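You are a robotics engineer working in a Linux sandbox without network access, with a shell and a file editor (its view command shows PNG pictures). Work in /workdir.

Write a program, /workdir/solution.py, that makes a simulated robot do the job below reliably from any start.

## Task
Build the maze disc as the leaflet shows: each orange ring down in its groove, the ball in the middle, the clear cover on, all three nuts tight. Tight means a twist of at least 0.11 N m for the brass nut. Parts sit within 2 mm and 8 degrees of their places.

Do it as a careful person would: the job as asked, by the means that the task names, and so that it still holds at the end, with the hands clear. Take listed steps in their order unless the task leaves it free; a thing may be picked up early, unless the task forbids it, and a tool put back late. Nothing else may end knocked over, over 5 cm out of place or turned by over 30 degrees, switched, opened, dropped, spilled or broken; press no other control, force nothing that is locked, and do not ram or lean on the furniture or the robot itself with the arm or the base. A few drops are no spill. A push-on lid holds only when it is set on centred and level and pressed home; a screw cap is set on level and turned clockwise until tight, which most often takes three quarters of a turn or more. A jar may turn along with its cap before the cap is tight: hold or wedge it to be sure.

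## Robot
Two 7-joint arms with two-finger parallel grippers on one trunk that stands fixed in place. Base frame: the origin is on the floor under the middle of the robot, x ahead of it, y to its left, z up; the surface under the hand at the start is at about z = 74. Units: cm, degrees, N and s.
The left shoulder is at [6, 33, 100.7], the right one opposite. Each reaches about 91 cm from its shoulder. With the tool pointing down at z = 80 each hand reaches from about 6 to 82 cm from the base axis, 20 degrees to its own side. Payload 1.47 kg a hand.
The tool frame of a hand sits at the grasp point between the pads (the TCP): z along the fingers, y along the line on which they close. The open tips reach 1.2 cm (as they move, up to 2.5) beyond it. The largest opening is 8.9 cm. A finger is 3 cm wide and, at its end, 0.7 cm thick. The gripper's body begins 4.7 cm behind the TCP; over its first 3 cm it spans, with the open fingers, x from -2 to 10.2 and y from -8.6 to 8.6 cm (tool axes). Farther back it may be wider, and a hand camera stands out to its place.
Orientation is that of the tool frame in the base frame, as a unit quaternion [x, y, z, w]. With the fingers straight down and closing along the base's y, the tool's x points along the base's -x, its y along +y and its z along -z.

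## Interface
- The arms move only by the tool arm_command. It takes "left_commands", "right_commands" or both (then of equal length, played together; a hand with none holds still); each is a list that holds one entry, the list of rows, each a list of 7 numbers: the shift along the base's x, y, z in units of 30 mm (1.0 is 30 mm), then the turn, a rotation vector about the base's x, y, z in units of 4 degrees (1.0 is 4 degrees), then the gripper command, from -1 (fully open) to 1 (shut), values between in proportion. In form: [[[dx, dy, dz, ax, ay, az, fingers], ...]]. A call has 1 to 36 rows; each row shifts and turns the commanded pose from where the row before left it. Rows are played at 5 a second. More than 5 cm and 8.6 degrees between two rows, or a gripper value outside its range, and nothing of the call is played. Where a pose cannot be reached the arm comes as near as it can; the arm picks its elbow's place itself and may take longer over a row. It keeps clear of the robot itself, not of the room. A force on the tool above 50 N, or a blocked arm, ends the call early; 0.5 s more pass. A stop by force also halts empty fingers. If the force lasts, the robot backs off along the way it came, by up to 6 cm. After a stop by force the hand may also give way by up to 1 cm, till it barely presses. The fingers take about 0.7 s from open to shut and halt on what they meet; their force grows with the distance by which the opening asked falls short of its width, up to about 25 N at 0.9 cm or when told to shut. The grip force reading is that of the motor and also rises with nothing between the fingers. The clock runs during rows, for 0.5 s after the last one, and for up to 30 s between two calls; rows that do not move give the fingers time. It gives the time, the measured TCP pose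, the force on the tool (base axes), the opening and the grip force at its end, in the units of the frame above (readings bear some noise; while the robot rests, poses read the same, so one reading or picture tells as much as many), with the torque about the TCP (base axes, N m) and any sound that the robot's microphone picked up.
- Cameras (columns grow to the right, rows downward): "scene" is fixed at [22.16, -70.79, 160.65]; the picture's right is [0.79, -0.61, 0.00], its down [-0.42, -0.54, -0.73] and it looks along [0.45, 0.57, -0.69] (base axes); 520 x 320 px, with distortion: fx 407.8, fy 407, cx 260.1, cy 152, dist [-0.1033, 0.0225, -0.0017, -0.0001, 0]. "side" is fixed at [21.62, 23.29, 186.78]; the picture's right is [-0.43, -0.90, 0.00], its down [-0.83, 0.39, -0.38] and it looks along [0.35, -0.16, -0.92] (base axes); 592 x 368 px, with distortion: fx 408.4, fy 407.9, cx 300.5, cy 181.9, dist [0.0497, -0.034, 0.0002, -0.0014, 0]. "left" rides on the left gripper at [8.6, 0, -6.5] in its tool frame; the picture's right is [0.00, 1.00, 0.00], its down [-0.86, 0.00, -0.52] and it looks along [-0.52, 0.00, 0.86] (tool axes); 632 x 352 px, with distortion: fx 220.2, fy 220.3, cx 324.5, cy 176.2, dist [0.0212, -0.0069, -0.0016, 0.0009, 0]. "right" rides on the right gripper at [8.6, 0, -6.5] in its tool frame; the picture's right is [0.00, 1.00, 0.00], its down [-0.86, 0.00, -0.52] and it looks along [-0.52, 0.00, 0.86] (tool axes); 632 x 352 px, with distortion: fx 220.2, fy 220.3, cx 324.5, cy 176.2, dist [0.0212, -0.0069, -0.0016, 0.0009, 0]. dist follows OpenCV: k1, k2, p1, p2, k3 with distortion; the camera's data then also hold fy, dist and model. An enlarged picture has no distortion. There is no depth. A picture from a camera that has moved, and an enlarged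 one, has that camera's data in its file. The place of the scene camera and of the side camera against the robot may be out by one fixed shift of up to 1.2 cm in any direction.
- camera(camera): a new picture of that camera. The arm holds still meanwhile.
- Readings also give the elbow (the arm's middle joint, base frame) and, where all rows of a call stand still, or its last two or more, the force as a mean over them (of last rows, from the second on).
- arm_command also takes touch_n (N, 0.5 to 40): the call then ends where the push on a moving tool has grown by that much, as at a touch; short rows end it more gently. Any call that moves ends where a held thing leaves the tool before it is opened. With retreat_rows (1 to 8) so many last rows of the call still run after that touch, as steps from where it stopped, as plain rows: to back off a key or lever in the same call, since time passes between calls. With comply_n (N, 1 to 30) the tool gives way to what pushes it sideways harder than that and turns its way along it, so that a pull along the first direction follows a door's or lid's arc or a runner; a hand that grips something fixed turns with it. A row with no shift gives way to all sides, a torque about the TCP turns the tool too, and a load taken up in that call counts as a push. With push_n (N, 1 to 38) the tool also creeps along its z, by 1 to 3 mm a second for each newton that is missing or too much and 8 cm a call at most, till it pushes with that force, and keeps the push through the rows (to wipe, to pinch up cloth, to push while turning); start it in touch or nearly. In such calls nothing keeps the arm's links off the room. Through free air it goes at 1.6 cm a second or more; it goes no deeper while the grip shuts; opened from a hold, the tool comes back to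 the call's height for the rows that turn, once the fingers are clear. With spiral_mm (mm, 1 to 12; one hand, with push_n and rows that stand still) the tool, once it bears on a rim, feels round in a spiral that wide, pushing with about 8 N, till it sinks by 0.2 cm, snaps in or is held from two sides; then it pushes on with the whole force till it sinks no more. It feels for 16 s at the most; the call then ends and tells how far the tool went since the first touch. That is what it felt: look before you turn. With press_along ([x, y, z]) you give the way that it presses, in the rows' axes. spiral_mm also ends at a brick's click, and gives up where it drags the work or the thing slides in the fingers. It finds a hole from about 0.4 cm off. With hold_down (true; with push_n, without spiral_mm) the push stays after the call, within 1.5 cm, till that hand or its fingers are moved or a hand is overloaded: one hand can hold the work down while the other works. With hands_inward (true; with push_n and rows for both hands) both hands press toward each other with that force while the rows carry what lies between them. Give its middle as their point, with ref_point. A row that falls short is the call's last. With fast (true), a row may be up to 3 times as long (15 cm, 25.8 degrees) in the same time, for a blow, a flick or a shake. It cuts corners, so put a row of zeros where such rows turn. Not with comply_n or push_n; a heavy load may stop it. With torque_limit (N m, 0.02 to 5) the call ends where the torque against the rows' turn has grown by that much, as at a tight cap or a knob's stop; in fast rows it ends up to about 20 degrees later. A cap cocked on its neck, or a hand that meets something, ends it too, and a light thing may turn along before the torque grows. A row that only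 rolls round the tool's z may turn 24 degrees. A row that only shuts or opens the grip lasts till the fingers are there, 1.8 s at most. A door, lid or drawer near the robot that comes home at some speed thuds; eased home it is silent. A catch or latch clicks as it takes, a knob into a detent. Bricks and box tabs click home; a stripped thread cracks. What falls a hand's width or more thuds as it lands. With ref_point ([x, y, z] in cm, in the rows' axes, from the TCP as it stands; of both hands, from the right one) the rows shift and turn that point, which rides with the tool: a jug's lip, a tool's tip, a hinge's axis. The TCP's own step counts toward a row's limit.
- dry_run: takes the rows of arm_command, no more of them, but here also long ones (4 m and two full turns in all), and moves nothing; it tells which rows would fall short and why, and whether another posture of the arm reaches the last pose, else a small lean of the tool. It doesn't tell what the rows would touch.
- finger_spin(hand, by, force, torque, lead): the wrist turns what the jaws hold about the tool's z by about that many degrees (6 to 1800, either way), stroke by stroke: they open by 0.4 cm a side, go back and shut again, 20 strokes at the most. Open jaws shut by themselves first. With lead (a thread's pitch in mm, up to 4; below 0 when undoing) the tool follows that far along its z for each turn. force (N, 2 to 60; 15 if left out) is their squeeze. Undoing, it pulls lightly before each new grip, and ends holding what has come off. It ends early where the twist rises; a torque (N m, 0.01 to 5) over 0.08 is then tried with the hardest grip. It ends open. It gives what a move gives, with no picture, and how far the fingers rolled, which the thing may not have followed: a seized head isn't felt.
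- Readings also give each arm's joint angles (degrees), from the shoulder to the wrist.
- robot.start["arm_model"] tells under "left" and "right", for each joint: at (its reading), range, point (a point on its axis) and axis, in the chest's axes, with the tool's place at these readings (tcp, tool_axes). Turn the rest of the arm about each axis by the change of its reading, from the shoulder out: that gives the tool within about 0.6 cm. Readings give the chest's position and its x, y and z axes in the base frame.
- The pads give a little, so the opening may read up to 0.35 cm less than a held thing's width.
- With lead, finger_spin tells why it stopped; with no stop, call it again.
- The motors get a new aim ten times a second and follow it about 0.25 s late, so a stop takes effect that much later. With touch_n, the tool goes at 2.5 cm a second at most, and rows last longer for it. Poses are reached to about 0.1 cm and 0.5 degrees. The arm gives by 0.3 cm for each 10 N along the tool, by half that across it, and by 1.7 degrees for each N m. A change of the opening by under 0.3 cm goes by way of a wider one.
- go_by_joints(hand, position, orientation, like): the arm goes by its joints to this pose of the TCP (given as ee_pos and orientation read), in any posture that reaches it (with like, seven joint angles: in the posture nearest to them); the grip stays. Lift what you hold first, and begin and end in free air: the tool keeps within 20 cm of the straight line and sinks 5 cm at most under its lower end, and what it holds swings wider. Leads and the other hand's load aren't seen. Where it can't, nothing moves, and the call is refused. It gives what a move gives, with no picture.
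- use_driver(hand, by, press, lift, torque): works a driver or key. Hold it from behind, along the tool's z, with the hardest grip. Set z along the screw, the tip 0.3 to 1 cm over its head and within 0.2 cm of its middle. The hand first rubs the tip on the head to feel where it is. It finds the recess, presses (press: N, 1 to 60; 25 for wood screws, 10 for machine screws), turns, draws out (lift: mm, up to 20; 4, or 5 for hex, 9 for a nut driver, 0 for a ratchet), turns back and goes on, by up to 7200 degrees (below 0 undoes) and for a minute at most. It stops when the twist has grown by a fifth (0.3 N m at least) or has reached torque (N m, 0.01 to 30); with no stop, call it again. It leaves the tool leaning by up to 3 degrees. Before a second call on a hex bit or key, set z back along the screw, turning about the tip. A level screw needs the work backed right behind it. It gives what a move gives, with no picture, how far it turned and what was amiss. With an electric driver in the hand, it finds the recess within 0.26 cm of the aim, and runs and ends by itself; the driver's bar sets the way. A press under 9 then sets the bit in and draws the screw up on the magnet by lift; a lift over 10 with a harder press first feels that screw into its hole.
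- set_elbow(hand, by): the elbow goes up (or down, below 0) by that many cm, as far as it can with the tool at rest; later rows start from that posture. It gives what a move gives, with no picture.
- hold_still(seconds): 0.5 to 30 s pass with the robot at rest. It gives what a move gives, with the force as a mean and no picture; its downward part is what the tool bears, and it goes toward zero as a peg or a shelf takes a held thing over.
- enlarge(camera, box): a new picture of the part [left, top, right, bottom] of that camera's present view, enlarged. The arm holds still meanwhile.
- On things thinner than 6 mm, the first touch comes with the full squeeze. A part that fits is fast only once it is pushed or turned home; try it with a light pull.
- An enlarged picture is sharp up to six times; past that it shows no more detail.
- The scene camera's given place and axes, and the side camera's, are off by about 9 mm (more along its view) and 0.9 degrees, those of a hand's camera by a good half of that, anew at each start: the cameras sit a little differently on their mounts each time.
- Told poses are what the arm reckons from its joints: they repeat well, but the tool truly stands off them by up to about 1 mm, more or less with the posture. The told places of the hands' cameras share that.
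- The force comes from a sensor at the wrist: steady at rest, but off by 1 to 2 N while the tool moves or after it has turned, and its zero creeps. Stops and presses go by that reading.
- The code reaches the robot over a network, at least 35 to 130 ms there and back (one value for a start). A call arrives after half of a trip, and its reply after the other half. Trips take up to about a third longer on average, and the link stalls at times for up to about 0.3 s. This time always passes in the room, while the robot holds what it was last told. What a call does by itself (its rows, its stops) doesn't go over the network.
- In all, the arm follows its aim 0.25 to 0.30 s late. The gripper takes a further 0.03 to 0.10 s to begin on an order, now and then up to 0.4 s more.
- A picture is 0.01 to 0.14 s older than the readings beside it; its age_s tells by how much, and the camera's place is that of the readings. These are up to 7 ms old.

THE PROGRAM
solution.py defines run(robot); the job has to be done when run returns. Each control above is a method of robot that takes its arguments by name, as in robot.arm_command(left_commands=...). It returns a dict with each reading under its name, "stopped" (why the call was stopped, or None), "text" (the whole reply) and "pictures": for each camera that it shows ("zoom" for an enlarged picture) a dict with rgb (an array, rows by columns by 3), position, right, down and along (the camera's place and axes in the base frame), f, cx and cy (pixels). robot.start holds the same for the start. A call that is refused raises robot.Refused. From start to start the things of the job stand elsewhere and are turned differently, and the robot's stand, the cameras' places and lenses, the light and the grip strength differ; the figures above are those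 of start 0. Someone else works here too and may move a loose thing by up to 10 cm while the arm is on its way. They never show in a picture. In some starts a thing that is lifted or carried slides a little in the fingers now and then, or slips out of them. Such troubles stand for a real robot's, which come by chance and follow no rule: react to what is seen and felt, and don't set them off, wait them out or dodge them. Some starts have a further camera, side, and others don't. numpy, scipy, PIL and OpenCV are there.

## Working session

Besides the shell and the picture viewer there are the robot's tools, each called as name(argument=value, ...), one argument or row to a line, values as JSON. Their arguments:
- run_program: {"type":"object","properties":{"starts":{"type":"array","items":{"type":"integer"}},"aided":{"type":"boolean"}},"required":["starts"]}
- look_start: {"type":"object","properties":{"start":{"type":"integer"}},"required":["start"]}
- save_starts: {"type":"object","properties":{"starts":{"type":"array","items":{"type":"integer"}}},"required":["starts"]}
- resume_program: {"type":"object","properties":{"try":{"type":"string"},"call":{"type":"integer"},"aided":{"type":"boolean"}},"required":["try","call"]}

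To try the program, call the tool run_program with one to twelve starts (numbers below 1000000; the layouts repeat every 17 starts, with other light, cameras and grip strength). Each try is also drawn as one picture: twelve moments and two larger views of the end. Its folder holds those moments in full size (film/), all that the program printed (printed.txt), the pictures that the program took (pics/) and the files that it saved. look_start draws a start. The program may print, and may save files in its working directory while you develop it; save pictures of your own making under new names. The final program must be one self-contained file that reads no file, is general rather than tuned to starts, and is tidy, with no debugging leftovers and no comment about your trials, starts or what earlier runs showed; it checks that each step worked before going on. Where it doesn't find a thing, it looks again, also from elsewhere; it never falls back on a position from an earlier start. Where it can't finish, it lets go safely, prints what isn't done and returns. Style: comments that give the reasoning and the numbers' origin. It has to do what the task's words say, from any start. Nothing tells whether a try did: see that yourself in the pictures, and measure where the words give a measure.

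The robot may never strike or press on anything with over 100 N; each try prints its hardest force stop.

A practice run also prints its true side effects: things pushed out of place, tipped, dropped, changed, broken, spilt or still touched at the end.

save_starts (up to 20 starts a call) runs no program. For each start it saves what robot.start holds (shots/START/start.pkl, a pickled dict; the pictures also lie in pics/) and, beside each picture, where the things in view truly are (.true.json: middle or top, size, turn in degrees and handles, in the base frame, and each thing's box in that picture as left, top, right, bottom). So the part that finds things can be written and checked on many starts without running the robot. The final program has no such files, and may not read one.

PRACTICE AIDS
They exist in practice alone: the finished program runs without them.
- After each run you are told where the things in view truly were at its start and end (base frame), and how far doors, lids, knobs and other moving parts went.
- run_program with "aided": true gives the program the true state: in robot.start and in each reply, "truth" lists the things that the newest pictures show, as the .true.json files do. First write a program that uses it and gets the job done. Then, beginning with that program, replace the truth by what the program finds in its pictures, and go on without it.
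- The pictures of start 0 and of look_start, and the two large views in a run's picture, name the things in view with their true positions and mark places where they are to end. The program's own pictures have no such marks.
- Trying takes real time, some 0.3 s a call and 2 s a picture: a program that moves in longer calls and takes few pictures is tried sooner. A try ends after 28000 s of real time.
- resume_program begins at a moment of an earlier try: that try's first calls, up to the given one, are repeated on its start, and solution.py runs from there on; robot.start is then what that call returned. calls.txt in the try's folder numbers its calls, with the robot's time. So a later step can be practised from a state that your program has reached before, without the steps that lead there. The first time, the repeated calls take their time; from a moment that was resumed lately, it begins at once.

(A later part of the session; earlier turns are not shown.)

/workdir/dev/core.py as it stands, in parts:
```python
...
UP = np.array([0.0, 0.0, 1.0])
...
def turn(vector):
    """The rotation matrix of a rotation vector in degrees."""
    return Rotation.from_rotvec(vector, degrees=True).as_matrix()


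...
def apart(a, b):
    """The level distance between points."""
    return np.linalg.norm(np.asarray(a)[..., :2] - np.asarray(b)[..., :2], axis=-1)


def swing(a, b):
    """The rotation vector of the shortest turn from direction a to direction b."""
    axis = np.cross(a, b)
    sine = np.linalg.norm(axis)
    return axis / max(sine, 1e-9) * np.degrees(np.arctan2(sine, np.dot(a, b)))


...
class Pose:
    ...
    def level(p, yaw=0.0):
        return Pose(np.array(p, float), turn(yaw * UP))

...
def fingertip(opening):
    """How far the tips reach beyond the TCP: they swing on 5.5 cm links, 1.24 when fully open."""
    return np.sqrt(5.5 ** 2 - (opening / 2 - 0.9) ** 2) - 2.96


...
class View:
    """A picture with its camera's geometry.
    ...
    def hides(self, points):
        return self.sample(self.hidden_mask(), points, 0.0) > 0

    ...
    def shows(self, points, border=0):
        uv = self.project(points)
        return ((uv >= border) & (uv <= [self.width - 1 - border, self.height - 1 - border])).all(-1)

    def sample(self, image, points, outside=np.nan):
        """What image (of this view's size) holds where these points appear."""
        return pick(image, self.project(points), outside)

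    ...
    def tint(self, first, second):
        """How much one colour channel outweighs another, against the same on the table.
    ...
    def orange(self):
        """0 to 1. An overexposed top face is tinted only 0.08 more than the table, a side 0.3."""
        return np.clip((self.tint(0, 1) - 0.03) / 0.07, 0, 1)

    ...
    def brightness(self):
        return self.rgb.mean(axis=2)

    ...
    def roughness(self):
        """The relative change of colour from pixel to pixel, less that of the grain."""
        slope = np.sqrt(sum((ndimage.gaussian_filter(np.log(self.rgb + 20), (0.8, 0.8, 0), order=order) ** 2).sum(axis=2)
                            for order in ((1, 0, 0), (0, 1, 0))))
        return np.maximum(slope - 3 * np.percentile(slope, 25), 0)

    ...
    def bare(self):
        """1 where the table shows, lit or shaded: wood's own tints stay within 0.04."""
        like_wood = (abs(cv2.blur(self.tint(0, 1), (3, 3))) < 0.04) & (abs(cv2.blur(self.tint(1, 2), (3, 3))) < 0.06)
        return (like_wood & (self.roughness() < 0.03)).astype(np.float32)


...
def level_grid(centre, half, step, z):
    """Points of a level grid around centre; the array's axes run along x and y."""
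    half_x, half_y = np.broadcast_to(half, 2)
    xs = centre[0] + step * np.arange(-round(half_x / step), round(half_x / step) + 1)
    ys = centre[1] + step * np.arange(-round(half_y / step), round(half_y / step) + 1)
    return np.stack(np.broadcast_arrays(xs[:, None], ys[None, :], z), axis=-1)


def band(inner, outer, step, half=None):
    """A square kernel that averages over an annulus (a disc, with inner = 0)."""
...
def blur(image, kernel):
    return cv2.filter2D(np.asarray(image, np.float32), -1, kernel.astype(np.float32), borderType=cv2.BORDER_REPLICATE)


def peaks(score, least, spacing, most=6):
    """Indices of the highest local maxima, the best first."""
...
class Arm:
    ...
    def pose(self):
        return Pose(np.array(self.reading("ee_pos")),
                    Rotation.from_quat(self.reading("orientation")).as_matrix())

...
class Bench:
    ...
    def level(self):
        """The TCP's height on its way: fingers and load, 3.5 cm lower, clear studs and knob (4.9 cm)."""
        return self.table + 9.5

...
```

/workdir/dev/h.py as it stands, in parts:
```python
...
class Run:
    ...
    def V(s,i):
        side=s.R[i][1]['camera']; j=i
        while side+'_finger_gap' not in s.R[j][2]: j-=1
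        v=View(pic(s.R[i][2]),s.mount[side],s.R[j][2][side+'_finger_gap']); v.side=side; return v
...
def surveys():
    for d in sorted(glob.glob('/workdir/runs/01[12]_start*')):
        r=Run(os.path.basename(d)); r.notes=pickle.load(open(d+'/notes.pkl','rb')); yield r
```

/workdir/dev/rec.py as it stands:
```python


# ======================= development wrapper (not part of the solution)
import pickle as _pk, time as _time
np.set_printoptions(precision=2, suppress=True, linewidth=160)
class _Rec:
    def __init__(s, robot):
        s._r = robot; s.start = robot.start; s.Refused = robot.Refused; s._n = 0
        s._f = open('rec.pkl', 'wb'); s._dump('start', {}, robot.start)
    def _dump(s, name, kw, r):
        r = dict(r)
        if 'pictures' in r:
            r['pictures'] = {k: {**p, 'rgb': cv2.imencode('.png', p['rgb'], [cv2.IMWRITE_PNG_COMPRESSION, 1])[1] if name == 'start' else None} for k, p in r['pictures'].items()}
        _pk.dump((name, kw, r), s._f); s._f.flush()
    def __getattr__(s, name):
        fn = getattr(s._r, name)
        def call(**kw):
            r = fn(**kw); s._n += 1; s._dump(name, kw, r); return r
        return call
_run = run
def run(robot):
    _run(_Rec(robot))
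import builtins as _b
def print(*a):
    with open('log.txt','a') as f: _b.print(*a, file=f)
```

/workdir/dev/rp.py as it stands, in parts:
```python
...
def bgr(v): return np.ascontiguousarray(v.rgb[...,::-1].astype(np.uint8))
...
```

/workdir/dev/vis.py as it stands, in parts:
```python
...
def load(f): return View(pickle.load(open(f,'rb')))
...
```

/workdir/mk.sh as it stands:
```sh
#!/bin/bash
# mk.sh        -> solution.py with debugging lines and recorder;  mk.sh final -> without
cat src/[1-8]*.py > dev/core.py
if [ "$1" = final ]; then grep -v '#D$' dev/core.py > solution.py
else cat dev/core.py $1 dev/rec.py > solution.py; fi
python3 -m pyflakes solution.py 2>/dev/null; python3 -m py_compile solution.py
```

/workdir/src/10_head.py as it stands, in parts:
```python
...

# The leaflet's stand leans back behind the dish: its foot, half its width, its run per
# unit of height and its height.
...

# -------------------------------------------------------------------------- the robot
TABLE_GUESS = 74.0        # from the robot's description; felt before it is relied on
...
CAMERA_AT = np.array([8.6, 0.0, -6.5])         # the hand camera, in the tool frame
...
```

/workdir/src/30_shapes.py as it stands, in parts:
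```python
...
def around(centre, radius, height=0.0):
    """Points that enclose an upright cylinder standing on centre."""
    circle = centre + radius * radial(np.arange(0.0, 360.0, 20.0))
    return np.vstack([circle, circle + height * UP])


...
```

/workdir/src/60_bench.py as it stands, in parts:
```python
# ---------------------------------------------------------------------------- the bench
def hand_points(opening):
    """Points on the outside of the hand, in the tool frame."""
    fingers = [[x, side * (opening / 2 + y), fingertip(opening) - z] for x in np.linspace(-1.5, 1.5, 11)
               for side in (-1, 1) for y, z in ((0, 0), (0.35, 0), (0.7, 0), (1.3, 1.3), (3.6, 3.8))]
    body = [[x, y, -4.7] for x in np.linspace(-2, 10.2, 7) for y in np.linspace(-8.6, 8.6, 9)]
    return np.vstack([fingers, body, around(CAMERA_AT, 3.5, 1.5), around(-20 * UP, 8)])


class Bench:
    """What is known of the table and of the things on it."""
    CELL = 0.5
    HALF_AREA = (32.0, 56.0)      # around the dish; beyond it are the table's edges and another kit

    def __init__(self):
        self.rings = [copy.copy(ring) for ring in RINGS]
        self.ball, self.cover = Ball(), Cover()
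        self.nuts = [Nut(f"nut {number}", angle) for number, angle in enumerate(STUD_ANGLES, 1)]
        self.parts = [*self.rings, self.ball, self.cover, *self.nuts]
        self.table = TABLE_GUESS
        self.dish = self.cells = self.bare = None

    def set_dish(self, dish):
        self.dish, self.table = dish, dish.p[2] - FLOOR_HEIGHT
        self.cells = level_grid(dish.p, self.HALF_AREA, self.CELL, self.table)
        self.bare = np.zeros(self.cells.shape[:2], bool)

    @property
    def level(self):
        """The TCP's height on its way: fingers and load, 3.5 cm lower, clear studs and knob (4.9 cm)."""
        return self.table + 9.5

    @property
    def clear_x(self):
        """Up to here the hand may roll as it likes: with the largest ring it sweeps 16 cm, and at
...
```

View /workdir/dev/o.png

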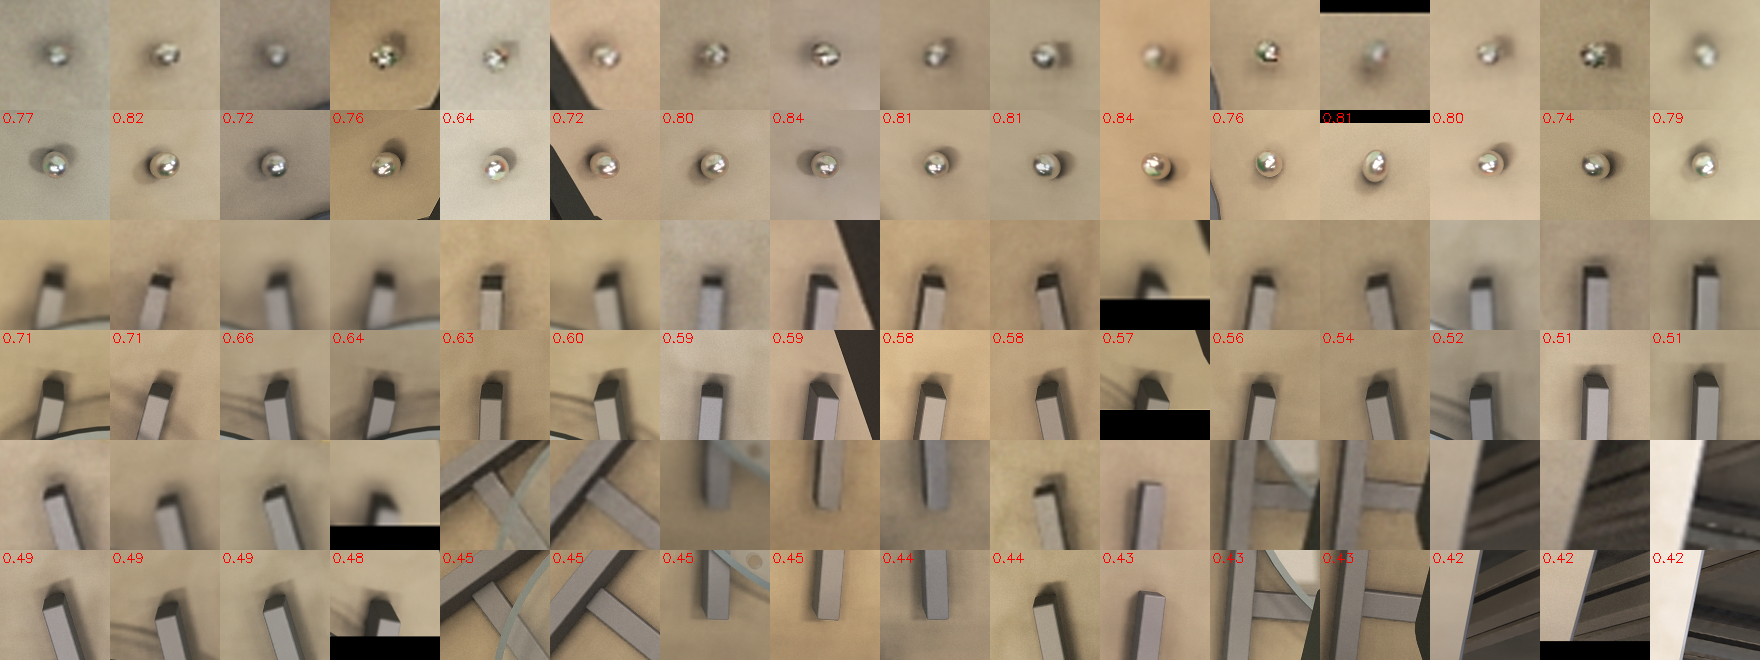

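```bash
cd /workdir/dev && cat > s10.py <<'EOF'
from h import *
O=pickle.load(open('small0.pkl','rb'))+pickle.load(open('small1.pkl','rb'))
runs={r.d:r for r in surveys()}
def glint(v,middle):
    step=.04
    facing=Pose(middle,turn(swing(UP,(v.pose.p-middle)/np.linalg.norm(v.pose.p-middle))))
    flat=level_grid((0,0),1.,step,0.)
    L=v.sample(v.brightness(),facing(flat),0.); L=cv2.GaussianBlur(L,(0,0),1)
    top=L-cv2.morphologyEx(L,cv2.MORPH_OPEN,cv2.getStructuringElement(cv2.MORPH_ELLIPSE,(15,15)))
    return top[apart(flat,(0,0))<.45].max()
for name in('steel ball','brass nut','false'):
    L=[o for o in O if o[2]==name and not o[3]]
    g=[glint(runs[o[0]].V(o[1]),o[8]) for o in L]
    print(name,np.percentile(g,[0,10,50,90,100]),[(round(a),round(o[5],2)) for a,o in zip(g,L) if name!='steel ball' and o[5]>.5 and a>30])
R=[]
for o in O:
    if o[2]=='steel ball' and not o[3]:
        r=runs[o[0]]; n=max((n for n in r.notes if n[0]<o[1]),key=lambda n:n[0]); v=r.V(n[0]); step=.15
        grid=level_grid(o[8],6,step,74.)
        rough=v.sample(v.roughness(),grid+.6*UP,0.); bare=v.sample(v.bare(),grid,0.)
        slope=np.sqrt(sum((ndimage.gaussian_filter(np.log(v.rgb+20),(.8,.8,0),order=k)**2).sum(axis=2) for k in((1,0,0),(0,1,0))))
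        c=len(grid)//2
        R.append([ndimage.gaussian_filter(rough,.7/step)[c,c]*1000,ndimage.gaussian_filter(rough,.3/step)[c,c]*1000,1000*blur(np.minimum(rough,.03),band(1.9,2.6,step))[c,c],blur(bare,band(1.9,2.6,step))[c,c],np.percentile(slope,25)*1000])
print(np.percentile(R,[0,10,50,90,100],axis=0))
EOF
python3 s10.py | sed 's/np.float..//g'
```

```text
steel ball [105.77 110.76 120.96 135.57 143.53] []
brass nut [ 1.14 10.79 25.98 39.9  79.5 ] [(36, (0.54)), (33, (0.55)), (78, (0.51)), (66, (0.51)), (31, (0.55)), (38, (0.55)), (31, (0.52)), (65, (0.51)), (37, (0.5)), (34, (0.54)), (33, (0.52)), (34, (0.53)), (52, (0.55)), (30, (0.56)), (30, (0.53)), (35, (0.57))]
false [ 0.32  1.14  4.85 23.76 49.53] [(44, (0.51)), (37, (0.51))]
[[ 41.61  88.67   0.     0.75   4.48]
 [ 51.84 117.2    0.01   0.95   5.53]
 [ 75.26 167.67   0.09   1.     8.96]
 [103.05 226.23   2.51   1.    11.6 ]
 [124.6  258.67   5.64   1.    12.73]]
```

```bash
cd /workdir/dev && cat > s11.py <<'EOF'
from h import *
rows=[]; n=0; tot=0
for r in surveys():
    for i0,point,T,Z in r.notes:
        v=r.V(i0); step=.15; grid=level_grid(point,23,step,74.); n+=1
        rough=v.sample(v.roughness(),grid+.6*UP,0.)
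        s=.7/step
        xx,xy,yy=(s*s*ndimage.gaussian_filter(rough,s,order=o) for o in((2,0),(1,1),(0,2)))
        blob=-(xx+yy)/2-np.hypot((xx-yy)/2,xy)
        seen=v.shows(grid,3)&~v.hides(grid)
        ring=band(1.9,2.6,step); lonely=blur(v.sample(v.bare(),grid,0.)*seen,ring)/(blur(seen,ring)+1e-3)
        ok=seen&(abs(grid-point)[...,:2]<20).all(-1)&(apart(grid,r.dish.p)>11.8)&(abs(grid-r.dish.p)[...,:2]<[32,56]).all(-1)
        tr=[t for t in T if t['name'] in('steel ball','brass nut')]
        tot+=sum(1 for t in tr if (abs(np.array(t['centre'])-point)[:2]<19.5).all() and v.shows(np.array(t['centre']),3) and not v.hides(np.array([t['centre']]))[0])
        for i in peaks(np.where(ok,blob,0),.004,3/step,60):
            k=[t['name'] for t in tr if apart(t['centre'],grid[i])<1.2]
            rows.append((1 if k and 'ball' in k[0] else 2 if k else 0,blob[i],lonely[i]))
rows=np.array(rows); print(n,tot)
for k in(1,2): L=rows[rows[:,0]==k]; print(k,len(L),np.percentile(L[:,1:]*[1000,1],[0,3,10,50,100],axis=0).T)
F=rows[rows[:,0]==0]
for b in(.005,.008,.012): print(b,[(l,round(((F[:,1]>b)&(F[:,2]>l)).sum()/n,1)) for l in(0,.3,.5,.6,.7,.8,.9)])
EOF
python3 s11.py | sed 's/np.float..//g'
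```

```text
176 137
1 38 [[11.74 15.92 22.34 42.9  75.37]
 [ 0.94  0.98  0.99  1.    1.  ]]
2 120 [[ 11.27  20.1   43.91  73.5  126.18]
 [  0.62   0.76   0.83   0.96   1.  ]]
0.005 [(0, (17.6)), (0.3, (16.1)), (0.5, (13.9)), (0.6, (10.3)), (0.7, (5.6)), (0.8, (2.6)), (0.9, (0.8))]
0.008 [(0, (13.3)), (0.3, (12.1)), (0.5, (10.4)), (0.6, (7.8)), (0.7, (4.1)), (0.8, (1.6)), (0.9, (0.4))]
0.012 [(0, (9.8)), (0.3, (8.9)), (0.5, (7.6)), (0.6, (5.8)), (0.7, (2.9)), (0.8, (1.1)), (0.9, (0.2))]
```

```bash
cd /workdir/dev && cat > s12.py <<'EOF'
from h import *
ims=[]
for r in surveys():
    T=[t for n in r.notes for t in n[2]]
    L=[t for t in T if t['name']=='leaflet'][0]
    near={(t['name'].split()[0][:8]+t['name'][-4:],round(t['centre'][0]-L['centre'][0]+9.65),round(abs(t['centre'][1]-L['centre'][1])-21)) for t in T if any(w in t['name'] for w in('ring','nut','steel','clear')) and t['centre'][0]+t['size'][0]/2>L['centre'][0]-16}
    if r.start<35: print(r.start%17,r.dish.p[:2].round(),L['centre'][:2],L['yaw'],L['size'],near)
    if r.start in(18,23,27,33):
        for cam in('scene','left'):
            v=View(r.R[0][2]['pictures'][cam]); ims.append(cv2.resize(bgr(v),(632,352)))
        P=Pose.level([*L['centre'][:2],74],L['yaw']+90); run=19.3/26.5
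        g=level_grid((17,0),(19,33),.1,0.); u=np.array([run,0,1])/np.hypot(run,1)
        pts=P(np.array([-9.65,0,0])+g[...,:1]*u+g[...,1:2]*np.array([0,1,0]))
        v=View(r.R[0][2]['pictures']['left']); ims.append(cv2.resize(v.sample(v.rgb,pts,0.)[::-1,::-1,::-1].astype(np.uint8),(632,352)))
cv2.imwrite('o.png',np.vstack([np.hstack(ims[i:i+3]) for i in range(0,12,3)]))
EOF
python3 s12.py
```

```text
1 [61.  2.] [89.6, 4.8] -92.0 [42.0, 19.3, 26.5] {('brass nut', 6, 6), ('smallring', -8, 5), ('largering', 3, 12), ('brass nut', -7, 20)}
2 [60. 17.] [87.9, 15.7] -92.0 [42.0, 19.3, 26.5] {('largering', -2, 18), ('smallring', 6, 27), ('smallestring', -6, 6), ('brass nut', -5, 25), ('brass nut', -6, 12)}
3 [61.  2.] [89.7, -0.7] -90.0 [42.0, 19.3, 26.5] {('smallring', -8, 9), ('largering', -12, 18), ('brass nut', -5, 21), ('steelball', -6, -17), ('brass nut', 6, 10)}
4 [60.  2.] [89.8, 3.8] -89.0 [42.0, 19.3, 26.5] {('largering', 5, 12), ('smallring', 9, 10)}
5 [60. 12.] [89.3, 11.8] -91.0 [42.0, 19.3, 26.5] {('largering', -9, 17), ('smallring', 4, 14), ('steelball', -6, -16)}
6 [61. 12.] [89.6, 10.5] -91.0 [42.0, 19.3, 26.5] {('brass nut', -4, -1), ('smallring', 6, 26), ('largering', -6, 8), ('brass nut', 1, 4)}
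7 [60. 12.] [89.1, 12.0] -90.0 [42.0, 19.3, 26.5] {('steelball', -4, -14), ('brass nut', -4, 5), ('largering', 1, 15), ('smallring', 5, 25)}
8 [65. 17.] [92.3, 16.6] -88.0 [42.0, 19.3, 26.5] {('brass nut', 0, 12), ('smallring', -8, 10), ('largering', 1, 21), ('brass nut', -7, 0)}
9 [60. 12.] [89.5, 9.7] -91.0 [42.0, 19.3, 26.5] {('brass nut', -3, 7), ('smallring', -6, 21), ('largering', -4, 12)}
10 [60.  2.] [89.7, 5.9] -89.0 [42.0, 19.3, 26.5] {('steelball', -6, 9), ('smallring', -1, 20), ('brass nut', -5, 5)}
11 [61.  2.] [88.9, 1.8] -91.0 [42.0, 19.3, 26.5] {('brass nut', -5, -11), ('smallring', -6, 14), ('largering', -6, 21), ('brass nut', 5, 9), ('brass nut', -7, -4)}
12 [61. 12.] [88.7, 13.2] -90.0 [42.0, 19.3, 26.5] {('largering', -11, 26), ('steelball', -5, -18), ('smallring', 9, 17), ('brass nut', -3, -8), ('brass nut', -4, 3)}
13 [60. 22.] [90.0, 22.9] -90.0 [42.0, 19.3, 26.5] {('smallring', -7, 18), ('largering', -6, 23), ('brass nut', -6, -15), ('brass nut', -4, -9)}
14 [60. 22.] [89.6, 19.4] -91.0 [42.0, 19.3, 26.5] {('smallring', -2, 20), ('largering', 1, 20), ('brass nut', -5, -5)}
15 [60. 12.] [90.2, 4.1] -89.0 [42.0, 19.3, 26.5] {('steelball', -7, -5), ('brass nut', -5, 2), ('smallring', 5, 13), ('largering', -8, 14)}
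16 [60. 12.] [89.8, 7.3] -92.0 [42.0, 19.3, 26.5] {('brass nut', -4, -18), ('brass nut', -7, 2), ('smallring', 4, 17)}
0 [61.  2.] [89.1, 2.0] -90.0 [42.0, 19.3, 26.5] {('brass nut', -6, -14), ('steelball', -3, 2), ('largering', -7, 19), ('brass nut', -3, 5), ('smallring', -6, 16)}
```

View /workdir/dev/o.png

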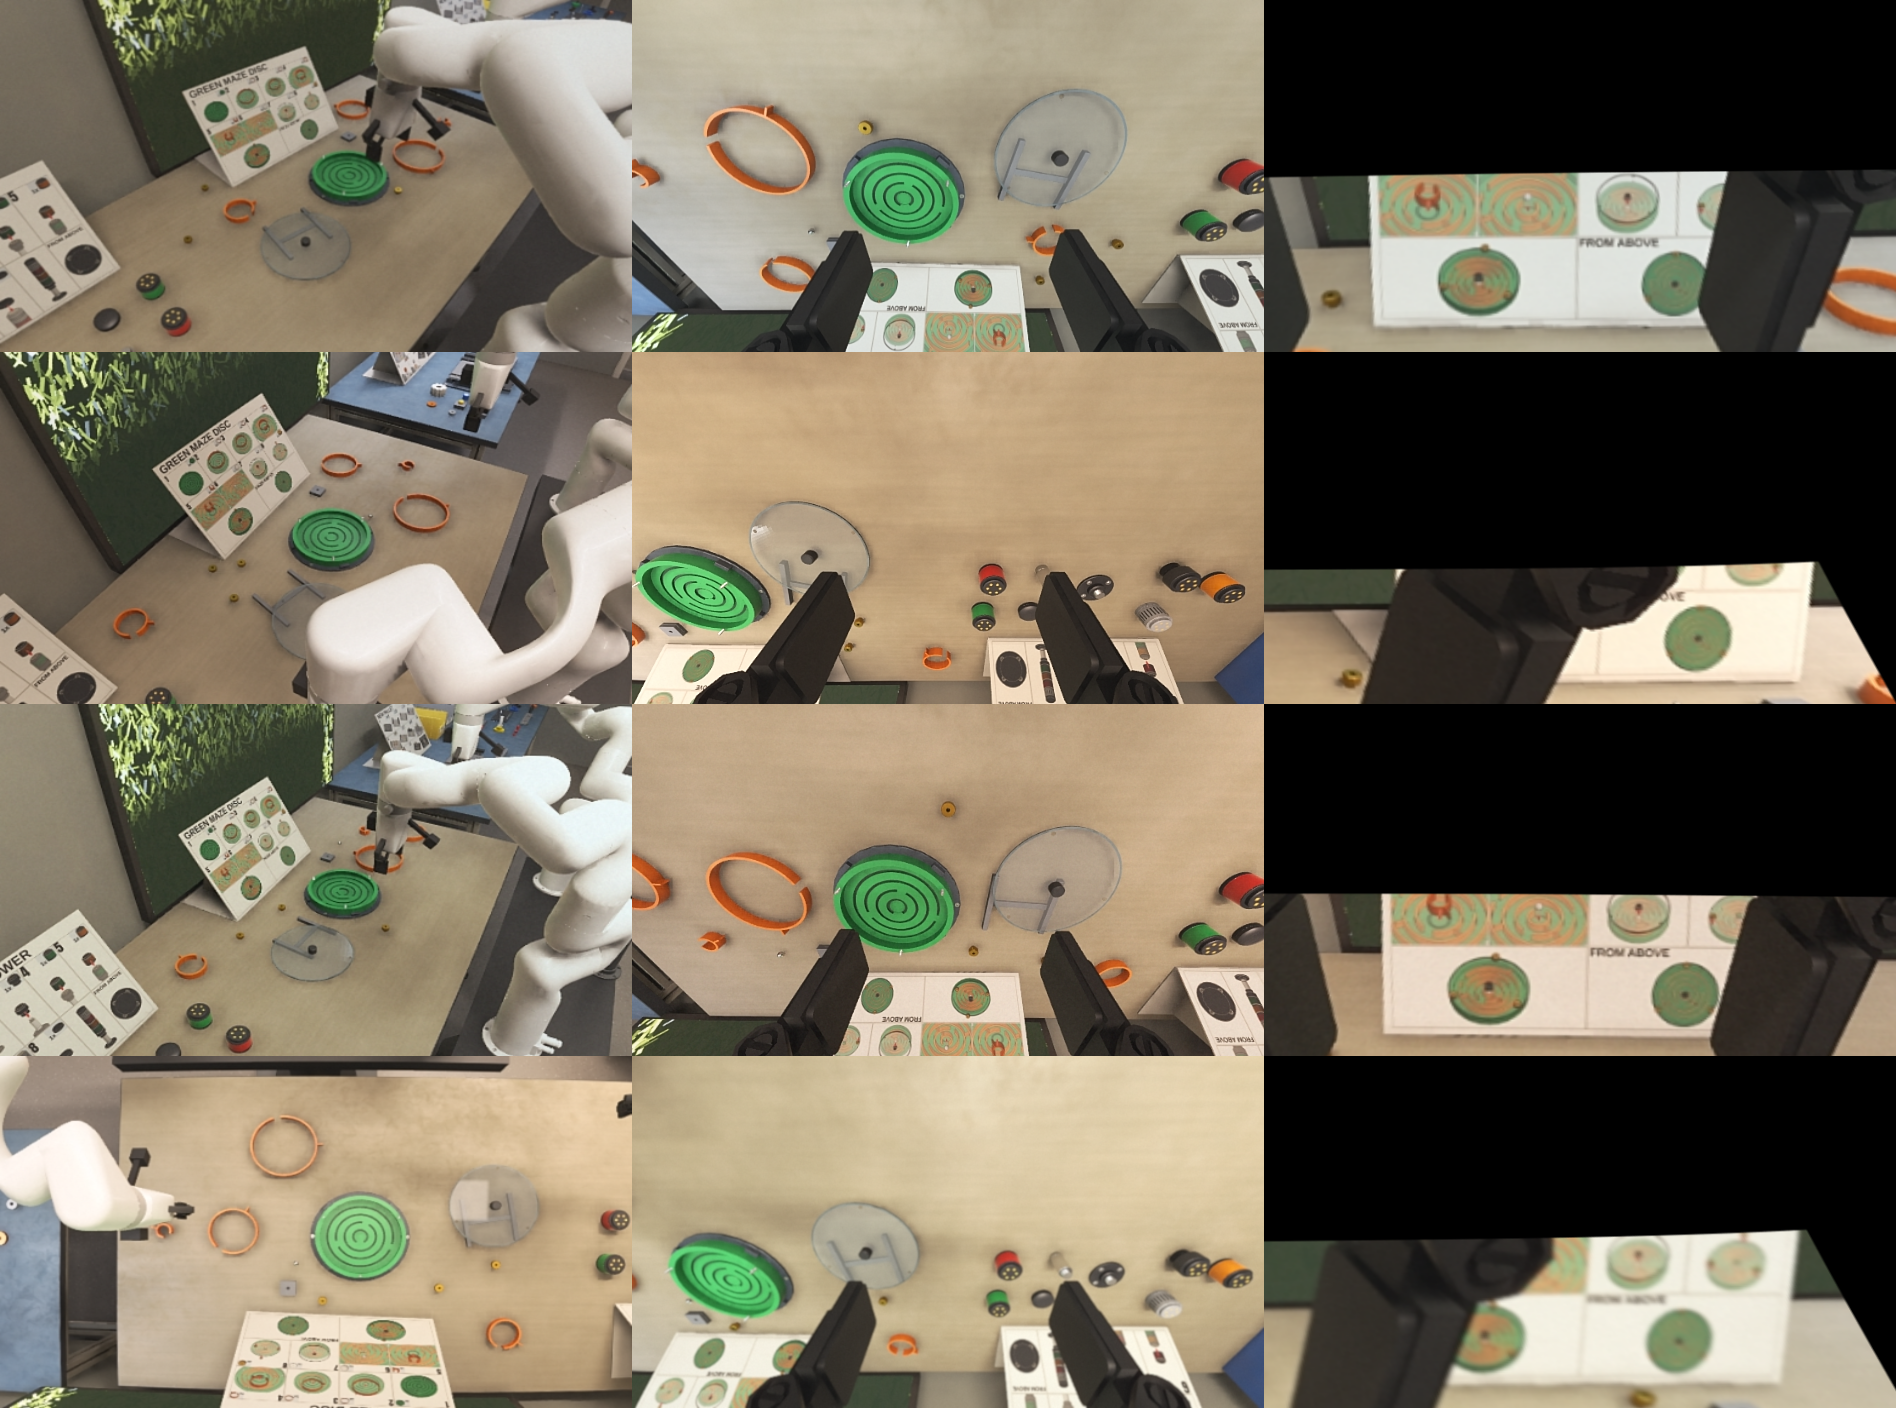

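```bash
cd /workdir && python3 - <<'EOF'
p='src/10_head.py'; s=open(p).read()
a=s.index("# The leaflet's stand leans back"); b=s.index("# -------------------------------------------------------------------------- the robot")
s=s[:a]+'''LEAFLET_RUN = 0.72        # a leaflet leans back by 19 cm over its height of 26.5

'''+s[b:]
open(p,'w').write(s)

p='src/60_bench.py'; s=open(p).read()
a=s.index('def hand_points'); b=s.index('class Bench')
s=s[:a]+'''def hand_points(opening):
    """Points on the outside of the hand, in the tool frame: fingers, links, body, camera and wrist."""
    fingers = [[x, side * (opening / 2 + y), fingertip(opening) - z] for x in np.linspace(-1.5, 1.5, 11)
               for side in (-1, 1) for y, z in ((0, 0), (0.35, 0), (0.7, 0), (1.3, 1.3), (3.6, 3.8))]
    links = [[x, side * (opening / 2 + 4.2), -4.7] for x in (-2, 2) for side in (-1, 1)]
    body = [[x, y, -7.7] for x in (-4, 0, 4) for y in (-8, -4, 0, 4, 8)]
    return np.vstack([fingers, links, body, around(CAMERA_AT, 2.5, 1.8), around(-20 * UP, 10)])


def find_leaflets(views, area):
    """Where leaflets stand on a grid of 0.25 cm: for each, the x of its foot and its least and greatest y.

    Paper is both lighter and bluer than wood, so a foot is a long, straight step in both.
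    What no view shows may be paper too.
    """
    def rise(view, image):
        flat = np.where(view.hides(area), np.nan, view.sample(image, area))
        return ndimage.convolve1d(flat, np.array([1, 1, 1, 0, -1, -1, -1]) / 3, axis=0, mode="nearest")

    steps = np.fmax.reduce([np.minimum(rise(view, np.log(view.rgb[..., 2] + 20)) / 0.08, rise(view, view.tint(2, 0)) / 0.03)
                            for view in views])
    foot = ndimage.binary_opening(ndimage.binary_dilation(steps > 1, np.ones((3, 1))), np.ones((1, 32)))
    # A ring that lies before a foot hides 12 cm of it at most.
    foot |= ndimage.binary_closing(ndimage.binary_dilation(foot, np.ones((5, 1))), np.ones((1, 48)))
    boxes = [area[box] for box in ndimage.find_objects(ndimage.label(foot)[0])]
    leaflets = [(box[..., 0].min(), box[..., 1].min(), box[..., 1].max()) for box in boxes]
    nearest, seen = min(leaflets, default=area[0, 0])[0], area[0, np.isfinite(steps).mean(axis=0) > 0.6, 1]
    if not any(high - low > 30 for _, low, high in leaflets):
        return [(nearest, -np.inf, np.inf)]
    return leaflets + [(nearest, -np.inf, seen.min()), (nearest, seen.max(), np.inf)]


'''+s[b:]
open(p,'w').write(s)
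EOF
./mk.sh; cd dev; cat > s13.py <<'EOF'
from h import *
for r in surveys():
    T=[t for n in r.notes for t in n[2]]
    L={(round(t['centre'][0]-9.65,1),round(t['centre'][1]-t['size'][0]/2),round(t['centre'][1]+t['size'][0]/2)) for t in T if 'leaflet' in t['name']}
    V=[r.V(n[0]) for n in r.notes if n[1][0]>r.dish.p[0]]
    F=find_leaflets(V,level_grid(r.dish.p+[21,0,0],(6,70),.25,74.))
    print(r.start,L,np.array(F).round().tolist())
EOF
python3 s13.py
```

```text
18 {(79.9, -16, 26)} [[76.0, 62.0, 72.0], [78.0, -16.0, 29.0], [86.0, 6.0, 22.0], [76.0, -inf, -68.0], [76.0, 72.0, inf]]
19 {(78.2, -5, 37)} [[76.0, 77.0, 87.0], [77.0, -4.0, 40.0], [81.0, -29.0, -20.0], [83.0, 16.0, 32.0], [76.0, -inf, -53.0], [76.0, 87.0, inf]]
20 {(80.0, -22, 20)} [[76.0, 62.0, 72.0], [79.0, -24.0, 23.0], [86.0, -0.0, 17.0], [76.0, -inf, -68.0], [76.0, 72.0, inf]]
21 {(80.1, -17, 25)} [[76.0, 62.0, 72.0], [78.0, -33.0, 28.0], [85.0, 5.0, 22.0], [76.0, -inf, -68.0], [76.0, 72.0, inf]]
22 {(79.6, -9, 33)} [[76.0, 72.0, 82.0], [78.0, -10.0, 36.0], [85.0, 13.0, 30.0], [76.0, -inf, -58.0], [76.0, 82.0, inf]]
23 {(79.9, -10, 32)} [[76.0, 72.0, 82.0], [79.0, -23.0, 39.0], [86.0, 11.0, 29.0], [76.0, -inf, -58.0], [76.0, 82.0, inf]]
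24 {(79.4, -9, 33)} [[76.0, 72.0, 82.0], [78.0, -11.0, 36.0], [85.0, -30.0, -20.0], [76.0, -inf, -58.0], [76.0, 82.0, inf]]
25 {(82.6, -4, 38)} [[81.0, -7.0, 41.0], [81.0, 77.0, 87.0], [87.0, 18.0, 32.0], [89.0, -31.0, -20.0], [81.0, -inf, -53.0], [81.0, 87.0, inf]]
26 {(79.8, -11, 31)} [[76.0, 72.0, 82.0], [79.0, -28.0, 33.0], [85.0, 11.0, 25.0], [76.0, -inf, -58.0], [76.0, 82.0, inf]]
27 {(80.0, -15, 27)} [[76.0, 62.0, 72.0], [78.0, -17.0, 30.0], [85.0, 8.0, 23.0], [76.0, -inf, -68.0], [76.0, 72.0, inf]]
28 {(79.2, -19, 23)} [[76.0, 62.0, 72.0], [78.0, -19.0, 26.0], [79.0, -45.0, -37.0], [85.0, 3.0, 18.0], [76.0, -inf, -68.0], [76.0, 72.0, inf]]
29 {(79.0, -8, 34)} [[76.0, 72.0, 82.0], [78.0, -10.0, 37.0], [84.0, 15.0, 31.0], [76.0, -inf, -58.0], [76.0, 82.0, inf]]
30 {(80.3, 2, 44)} [[76.0, 82.0, 92.0], [79.0, -27.0, -18.0], [79.0, -0.0, 47.0], [86.0, 24.0, 39.0], [76.0, -inf, -48.0], [76.0, 92.0, inf]]
31 {(79.9, -2, 40)} [[76.0, 82.0, 92.0], [78.0, -5.0, 43.0], [81.0, 57.0, 65.0], [85.0, 19.0, 35.0], [87.0, -25.0, -17.0], [76.0, -inf, -48.0], [76.0, 92.0, inf]]
32 {(80.5, -17, 25)} [[76.0, 72.0, 82.0], [78.0, -36.0, 27.0], [83.0, 11.0, 21.0], [76.0, -inf, -58.0], [76.0, 82.0, inf]]
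33 {(80.1, -14, 28)} [[76.0, 72.0, 82.0], [79.0, -16.0, 31.0], [86.0, 10.0, 25.0], [76.0, -inf, -58.0], [76.0, 82.0, inf]]
34 {(79.4, -19, 23)} [[76.0, 62.0, 72.0], [78.0, -43.0, -34.0], [78.0, -22.0, 26.0], [85.0, 2.0, 18.0], [76.0, -inf, -68.0], [76.0, 72.0, inf]]
35 {(79.9, -16, 26)} [[76.0, 62.0, 72.0], [78.0, -18.0, 29.0], [86.0, 5.0, 20.0], [76.0, -inf, -68.0], [76.0, 72.0, inf]]
37 {(80.0, -22, 20)} [[76.0, 62.0, 72.0], [79.0, -24.0, 23.0], [85.0, -0.0, 15.0], [76.0, -inf, -68.0], [76.0, 72.0, inf]]
38 {(80.1, -17, 25)} [[76.0, 62.0, 72.0], [78.0, -19.0, 28.0], [85.0, 5.0, 20.0], [76.0, -inf, -68.0], [76.0, 72.0, inf]]
43 {(79.8, -11, 31)} [[76.0, 72.0, 82.0], [79.0, -29.0, 33.0], [85.0, 10.0, 25.0], [76.0, -inf, -58.0], [76.0, 82.0, inf]]
46 {(79.0, -8, 34)} [[76.0, 72.0, 82.0], [78.0, -7.0, 38.0], [76.0, -inf, -58.0], [76.0, 82.0, inf]]
```

```bash
cd /workdir && python3 - <<'EOF'
p='src/60_bench.py'; s=open(p).read()
a=s.index('    def rise(view, image):'); b=s.index('    boxes = [')
s=s[:a]+'''    def paper_begins(view):
        light, blue = (ndimage.uniform_filter(np.where(view.hides(area), 0, view.sample(image, area, 0.0)), 3)
                       for image in (np.log(view.rgb[..., 2] + 20), view.tint(2, 0)))
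        before, behind = np.s_[:-4], np.s_[4:]
        return ((light[behind] - light[before] > 0.08) & (light[before] > 3)
                & (blue[behind] - np.maximum(blue[before], 0) > 0.03))

    foot = np.pad(np.any([ndimage.binary_opening(paper_begins(view), np.ones((1, 32))) for view in views], axis=0), ((2, 2), (0, 0)))
    # A ring that lies before a foot hides 12 cm of it at most.
    foot |= ndimage.binary_closing(ndimage.binary_dilation(foot, np.ones((3, 1))), np.ones((1, 48)))
'''+s[b:]
s=s.replace('''    nearest, seen = min(leaflets, default=area[0, 0])[0], area[0, np.isfinite(steps).mean(axis=0) > 0.6, 1]
''','''    nearest = min(leaflets, default=area[0, 0])[0]
    seen = area[0, np.any([view.shows(area).all(axis=0) for view in views], axis=0), 1]
''')
open(p,'w').write(s)
EOF
./mk.sh; cd dev; sed -i 's/\[21,0,0\],(6,70)/[20,0,0],(8,70)/; s/np.array(F).round().tolist()/np.array(F[:-2]).round().astype(int).tolist()/' s13.py; python3 s13.py
```

```text
18 {(79.9, -16, 26)} [[77, 62, 72], [79, -15, 27]]
19 {(78.2, -5, 37)} []
20 {(80.0, -22, 20)} [[77, 62, 72], [80, -23, 22]]
21 {(80.1, -17, 25)} [[77, 62, 72], [79, -18, 26]]
22 {(79.6, -9, 33)} [[77, 72, 82], [79, -9, 35]]
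23 {(79.9, -10, 32)} []
24 {(79.4, -9, 33)} [[76, 72, 82], [79, -11, 35]]
25 {(82.6, -4, 38)} [[81, -5, 40], [81, 77, 87]]
26 {(79.8, -11, 31)} [[77, 72, 82], [79, -10, 32]]
27 {(80.0, -15, 27)} [[77, 62, 72], [79, -17, 29]]
28 {(79.2, -19, 23)} []
29 {(79.0, -8, 34)} [[77, 72, 82], [79, -10, 36]]
30 {(80.3, 2, 44)} [[77, 82, 92], [80, 0, 45]]
31 {(79.9, -2, 40)} [[77, 82, 92], [79, -4, 42]]
32 {(80.5, -17, 25)} [[77, 72, 82], [80, -17, 26]]
33 {(80.1, -14, 28)} [[76, 72, 82], [79, -15, 30]]
34 {(79.4, -19, 23)} [[77, 62, 72], [79, -18, 24]]
35 {(79.9, -16, 26)} [[77, 62, 72], [79, -16, 28]]
37 {(80.0, -22, 20)} [[77, 62, 72], [79, -23, 22]]
38 {(80.1, -17, 25)} [[77, 62, 72], [79, -19, 27]]
43 {(79.8, -11, 31)} [[77, 72, 82], [79, -13, 32]]
46 {(79.0, -8, 34)} [[77, 72, 82], [78, -7, 36]]
```

```bash
cd /workdir && python3 - <<'EOF'
p='src/60_bench.py'; s=open(p).read()
a=s.index('    def paper_begins(view):'); b=s.index('    foot = np.pad(')
s=s[:a]+'''    def paper_begins(view):
        light, blue = (ndimage.uniform_filter(view.sample(image, area, 0.0), 3)
                       for image in (np.log(view.rgb[..., 2] + 20), view.tint(2, 0)))
        no_wood = view.hides(area) | (view.sample(view.orange(), area, 1.0) > 0.5)
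        return (light[4:] - light[:-4] > 0.06) & (blue[4:] - blue[:-4] > 0.02) & ~(no_wood[:-4] | no_wood[1:-3] | no_wood[2:-2])

'''+s[b:]
open(p,'w').write(s)
EOF
./mk.sh; cd dev; python3 s13.py
```

```text
18 {(79.9, -16, 26)} [[77, 62, 72], [79, -16, 29]]
19 {(78.2, -5, 37)} [[76, 77, 87], [77, -4, 39]]
20 {(80.0, -22, 20)} [[77, 62, 72], [80, -23, 23]]
21 {(80.1, -17, 25)} [[77, 62, 72], [79, -19, 27]]
22 {(79.6, -9, 33)} [[76, 72, 82], [79, -10, 35]]
23 {(79.9, -10, 32)} [[77, 72, 82], [79, -10, 34]]
24 {(79.4, -9, 33)} [[76, 72, 82], [79, -11, 36]]
25 {(82.6, -4, 38)} [[81, -6, 41], [81, 77, 87]]
26 {(79.8, -11, 31)} [[77, 72, 82], [79, -11, 33]]
27 {(80.0, -15, 27)} [[77, 62, 72], [79, -17, 30]]
28 {(79.2, -19, 23)} [[77, 62, 72], [79, -19, 25]]
29 {(79.0, -8, 34)} [[77, 72, 82], [78, -10, 37]]
30 {(80.3, 2, 44)} [[77, 82, 92], [80, 0, 46]]
31 {(79.9, -2, 40)} [[76, 82, 92], [79, -4, 42]]
32 {(80.5, -17, 25)} [[76, 72, 82], [79, -18, 27]]
33 {(80.1, -14, 28)} [[76, 72, 82], [79, -16, 31]]
34 {(79.4, -19, 23)} [[77, 62, 72], [79, -21, 26]]
35 {(79.9, -16, 26)} [[77, 62, 72], [79, -17, 28]]
37 {(80.0, -22, 20)} [[77, 62, 72], [79, -24, 23]]
38 {(80.1, -17, 25)} [[76, 62, 72], [79, -19, 27]]
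43 {(79.8, -11, 31)} [[77, 72, 82], [79, -13, 33]]
46 {(79.0, -8, 34)} [[77, 72, 82], [78, -8, 37]]
```

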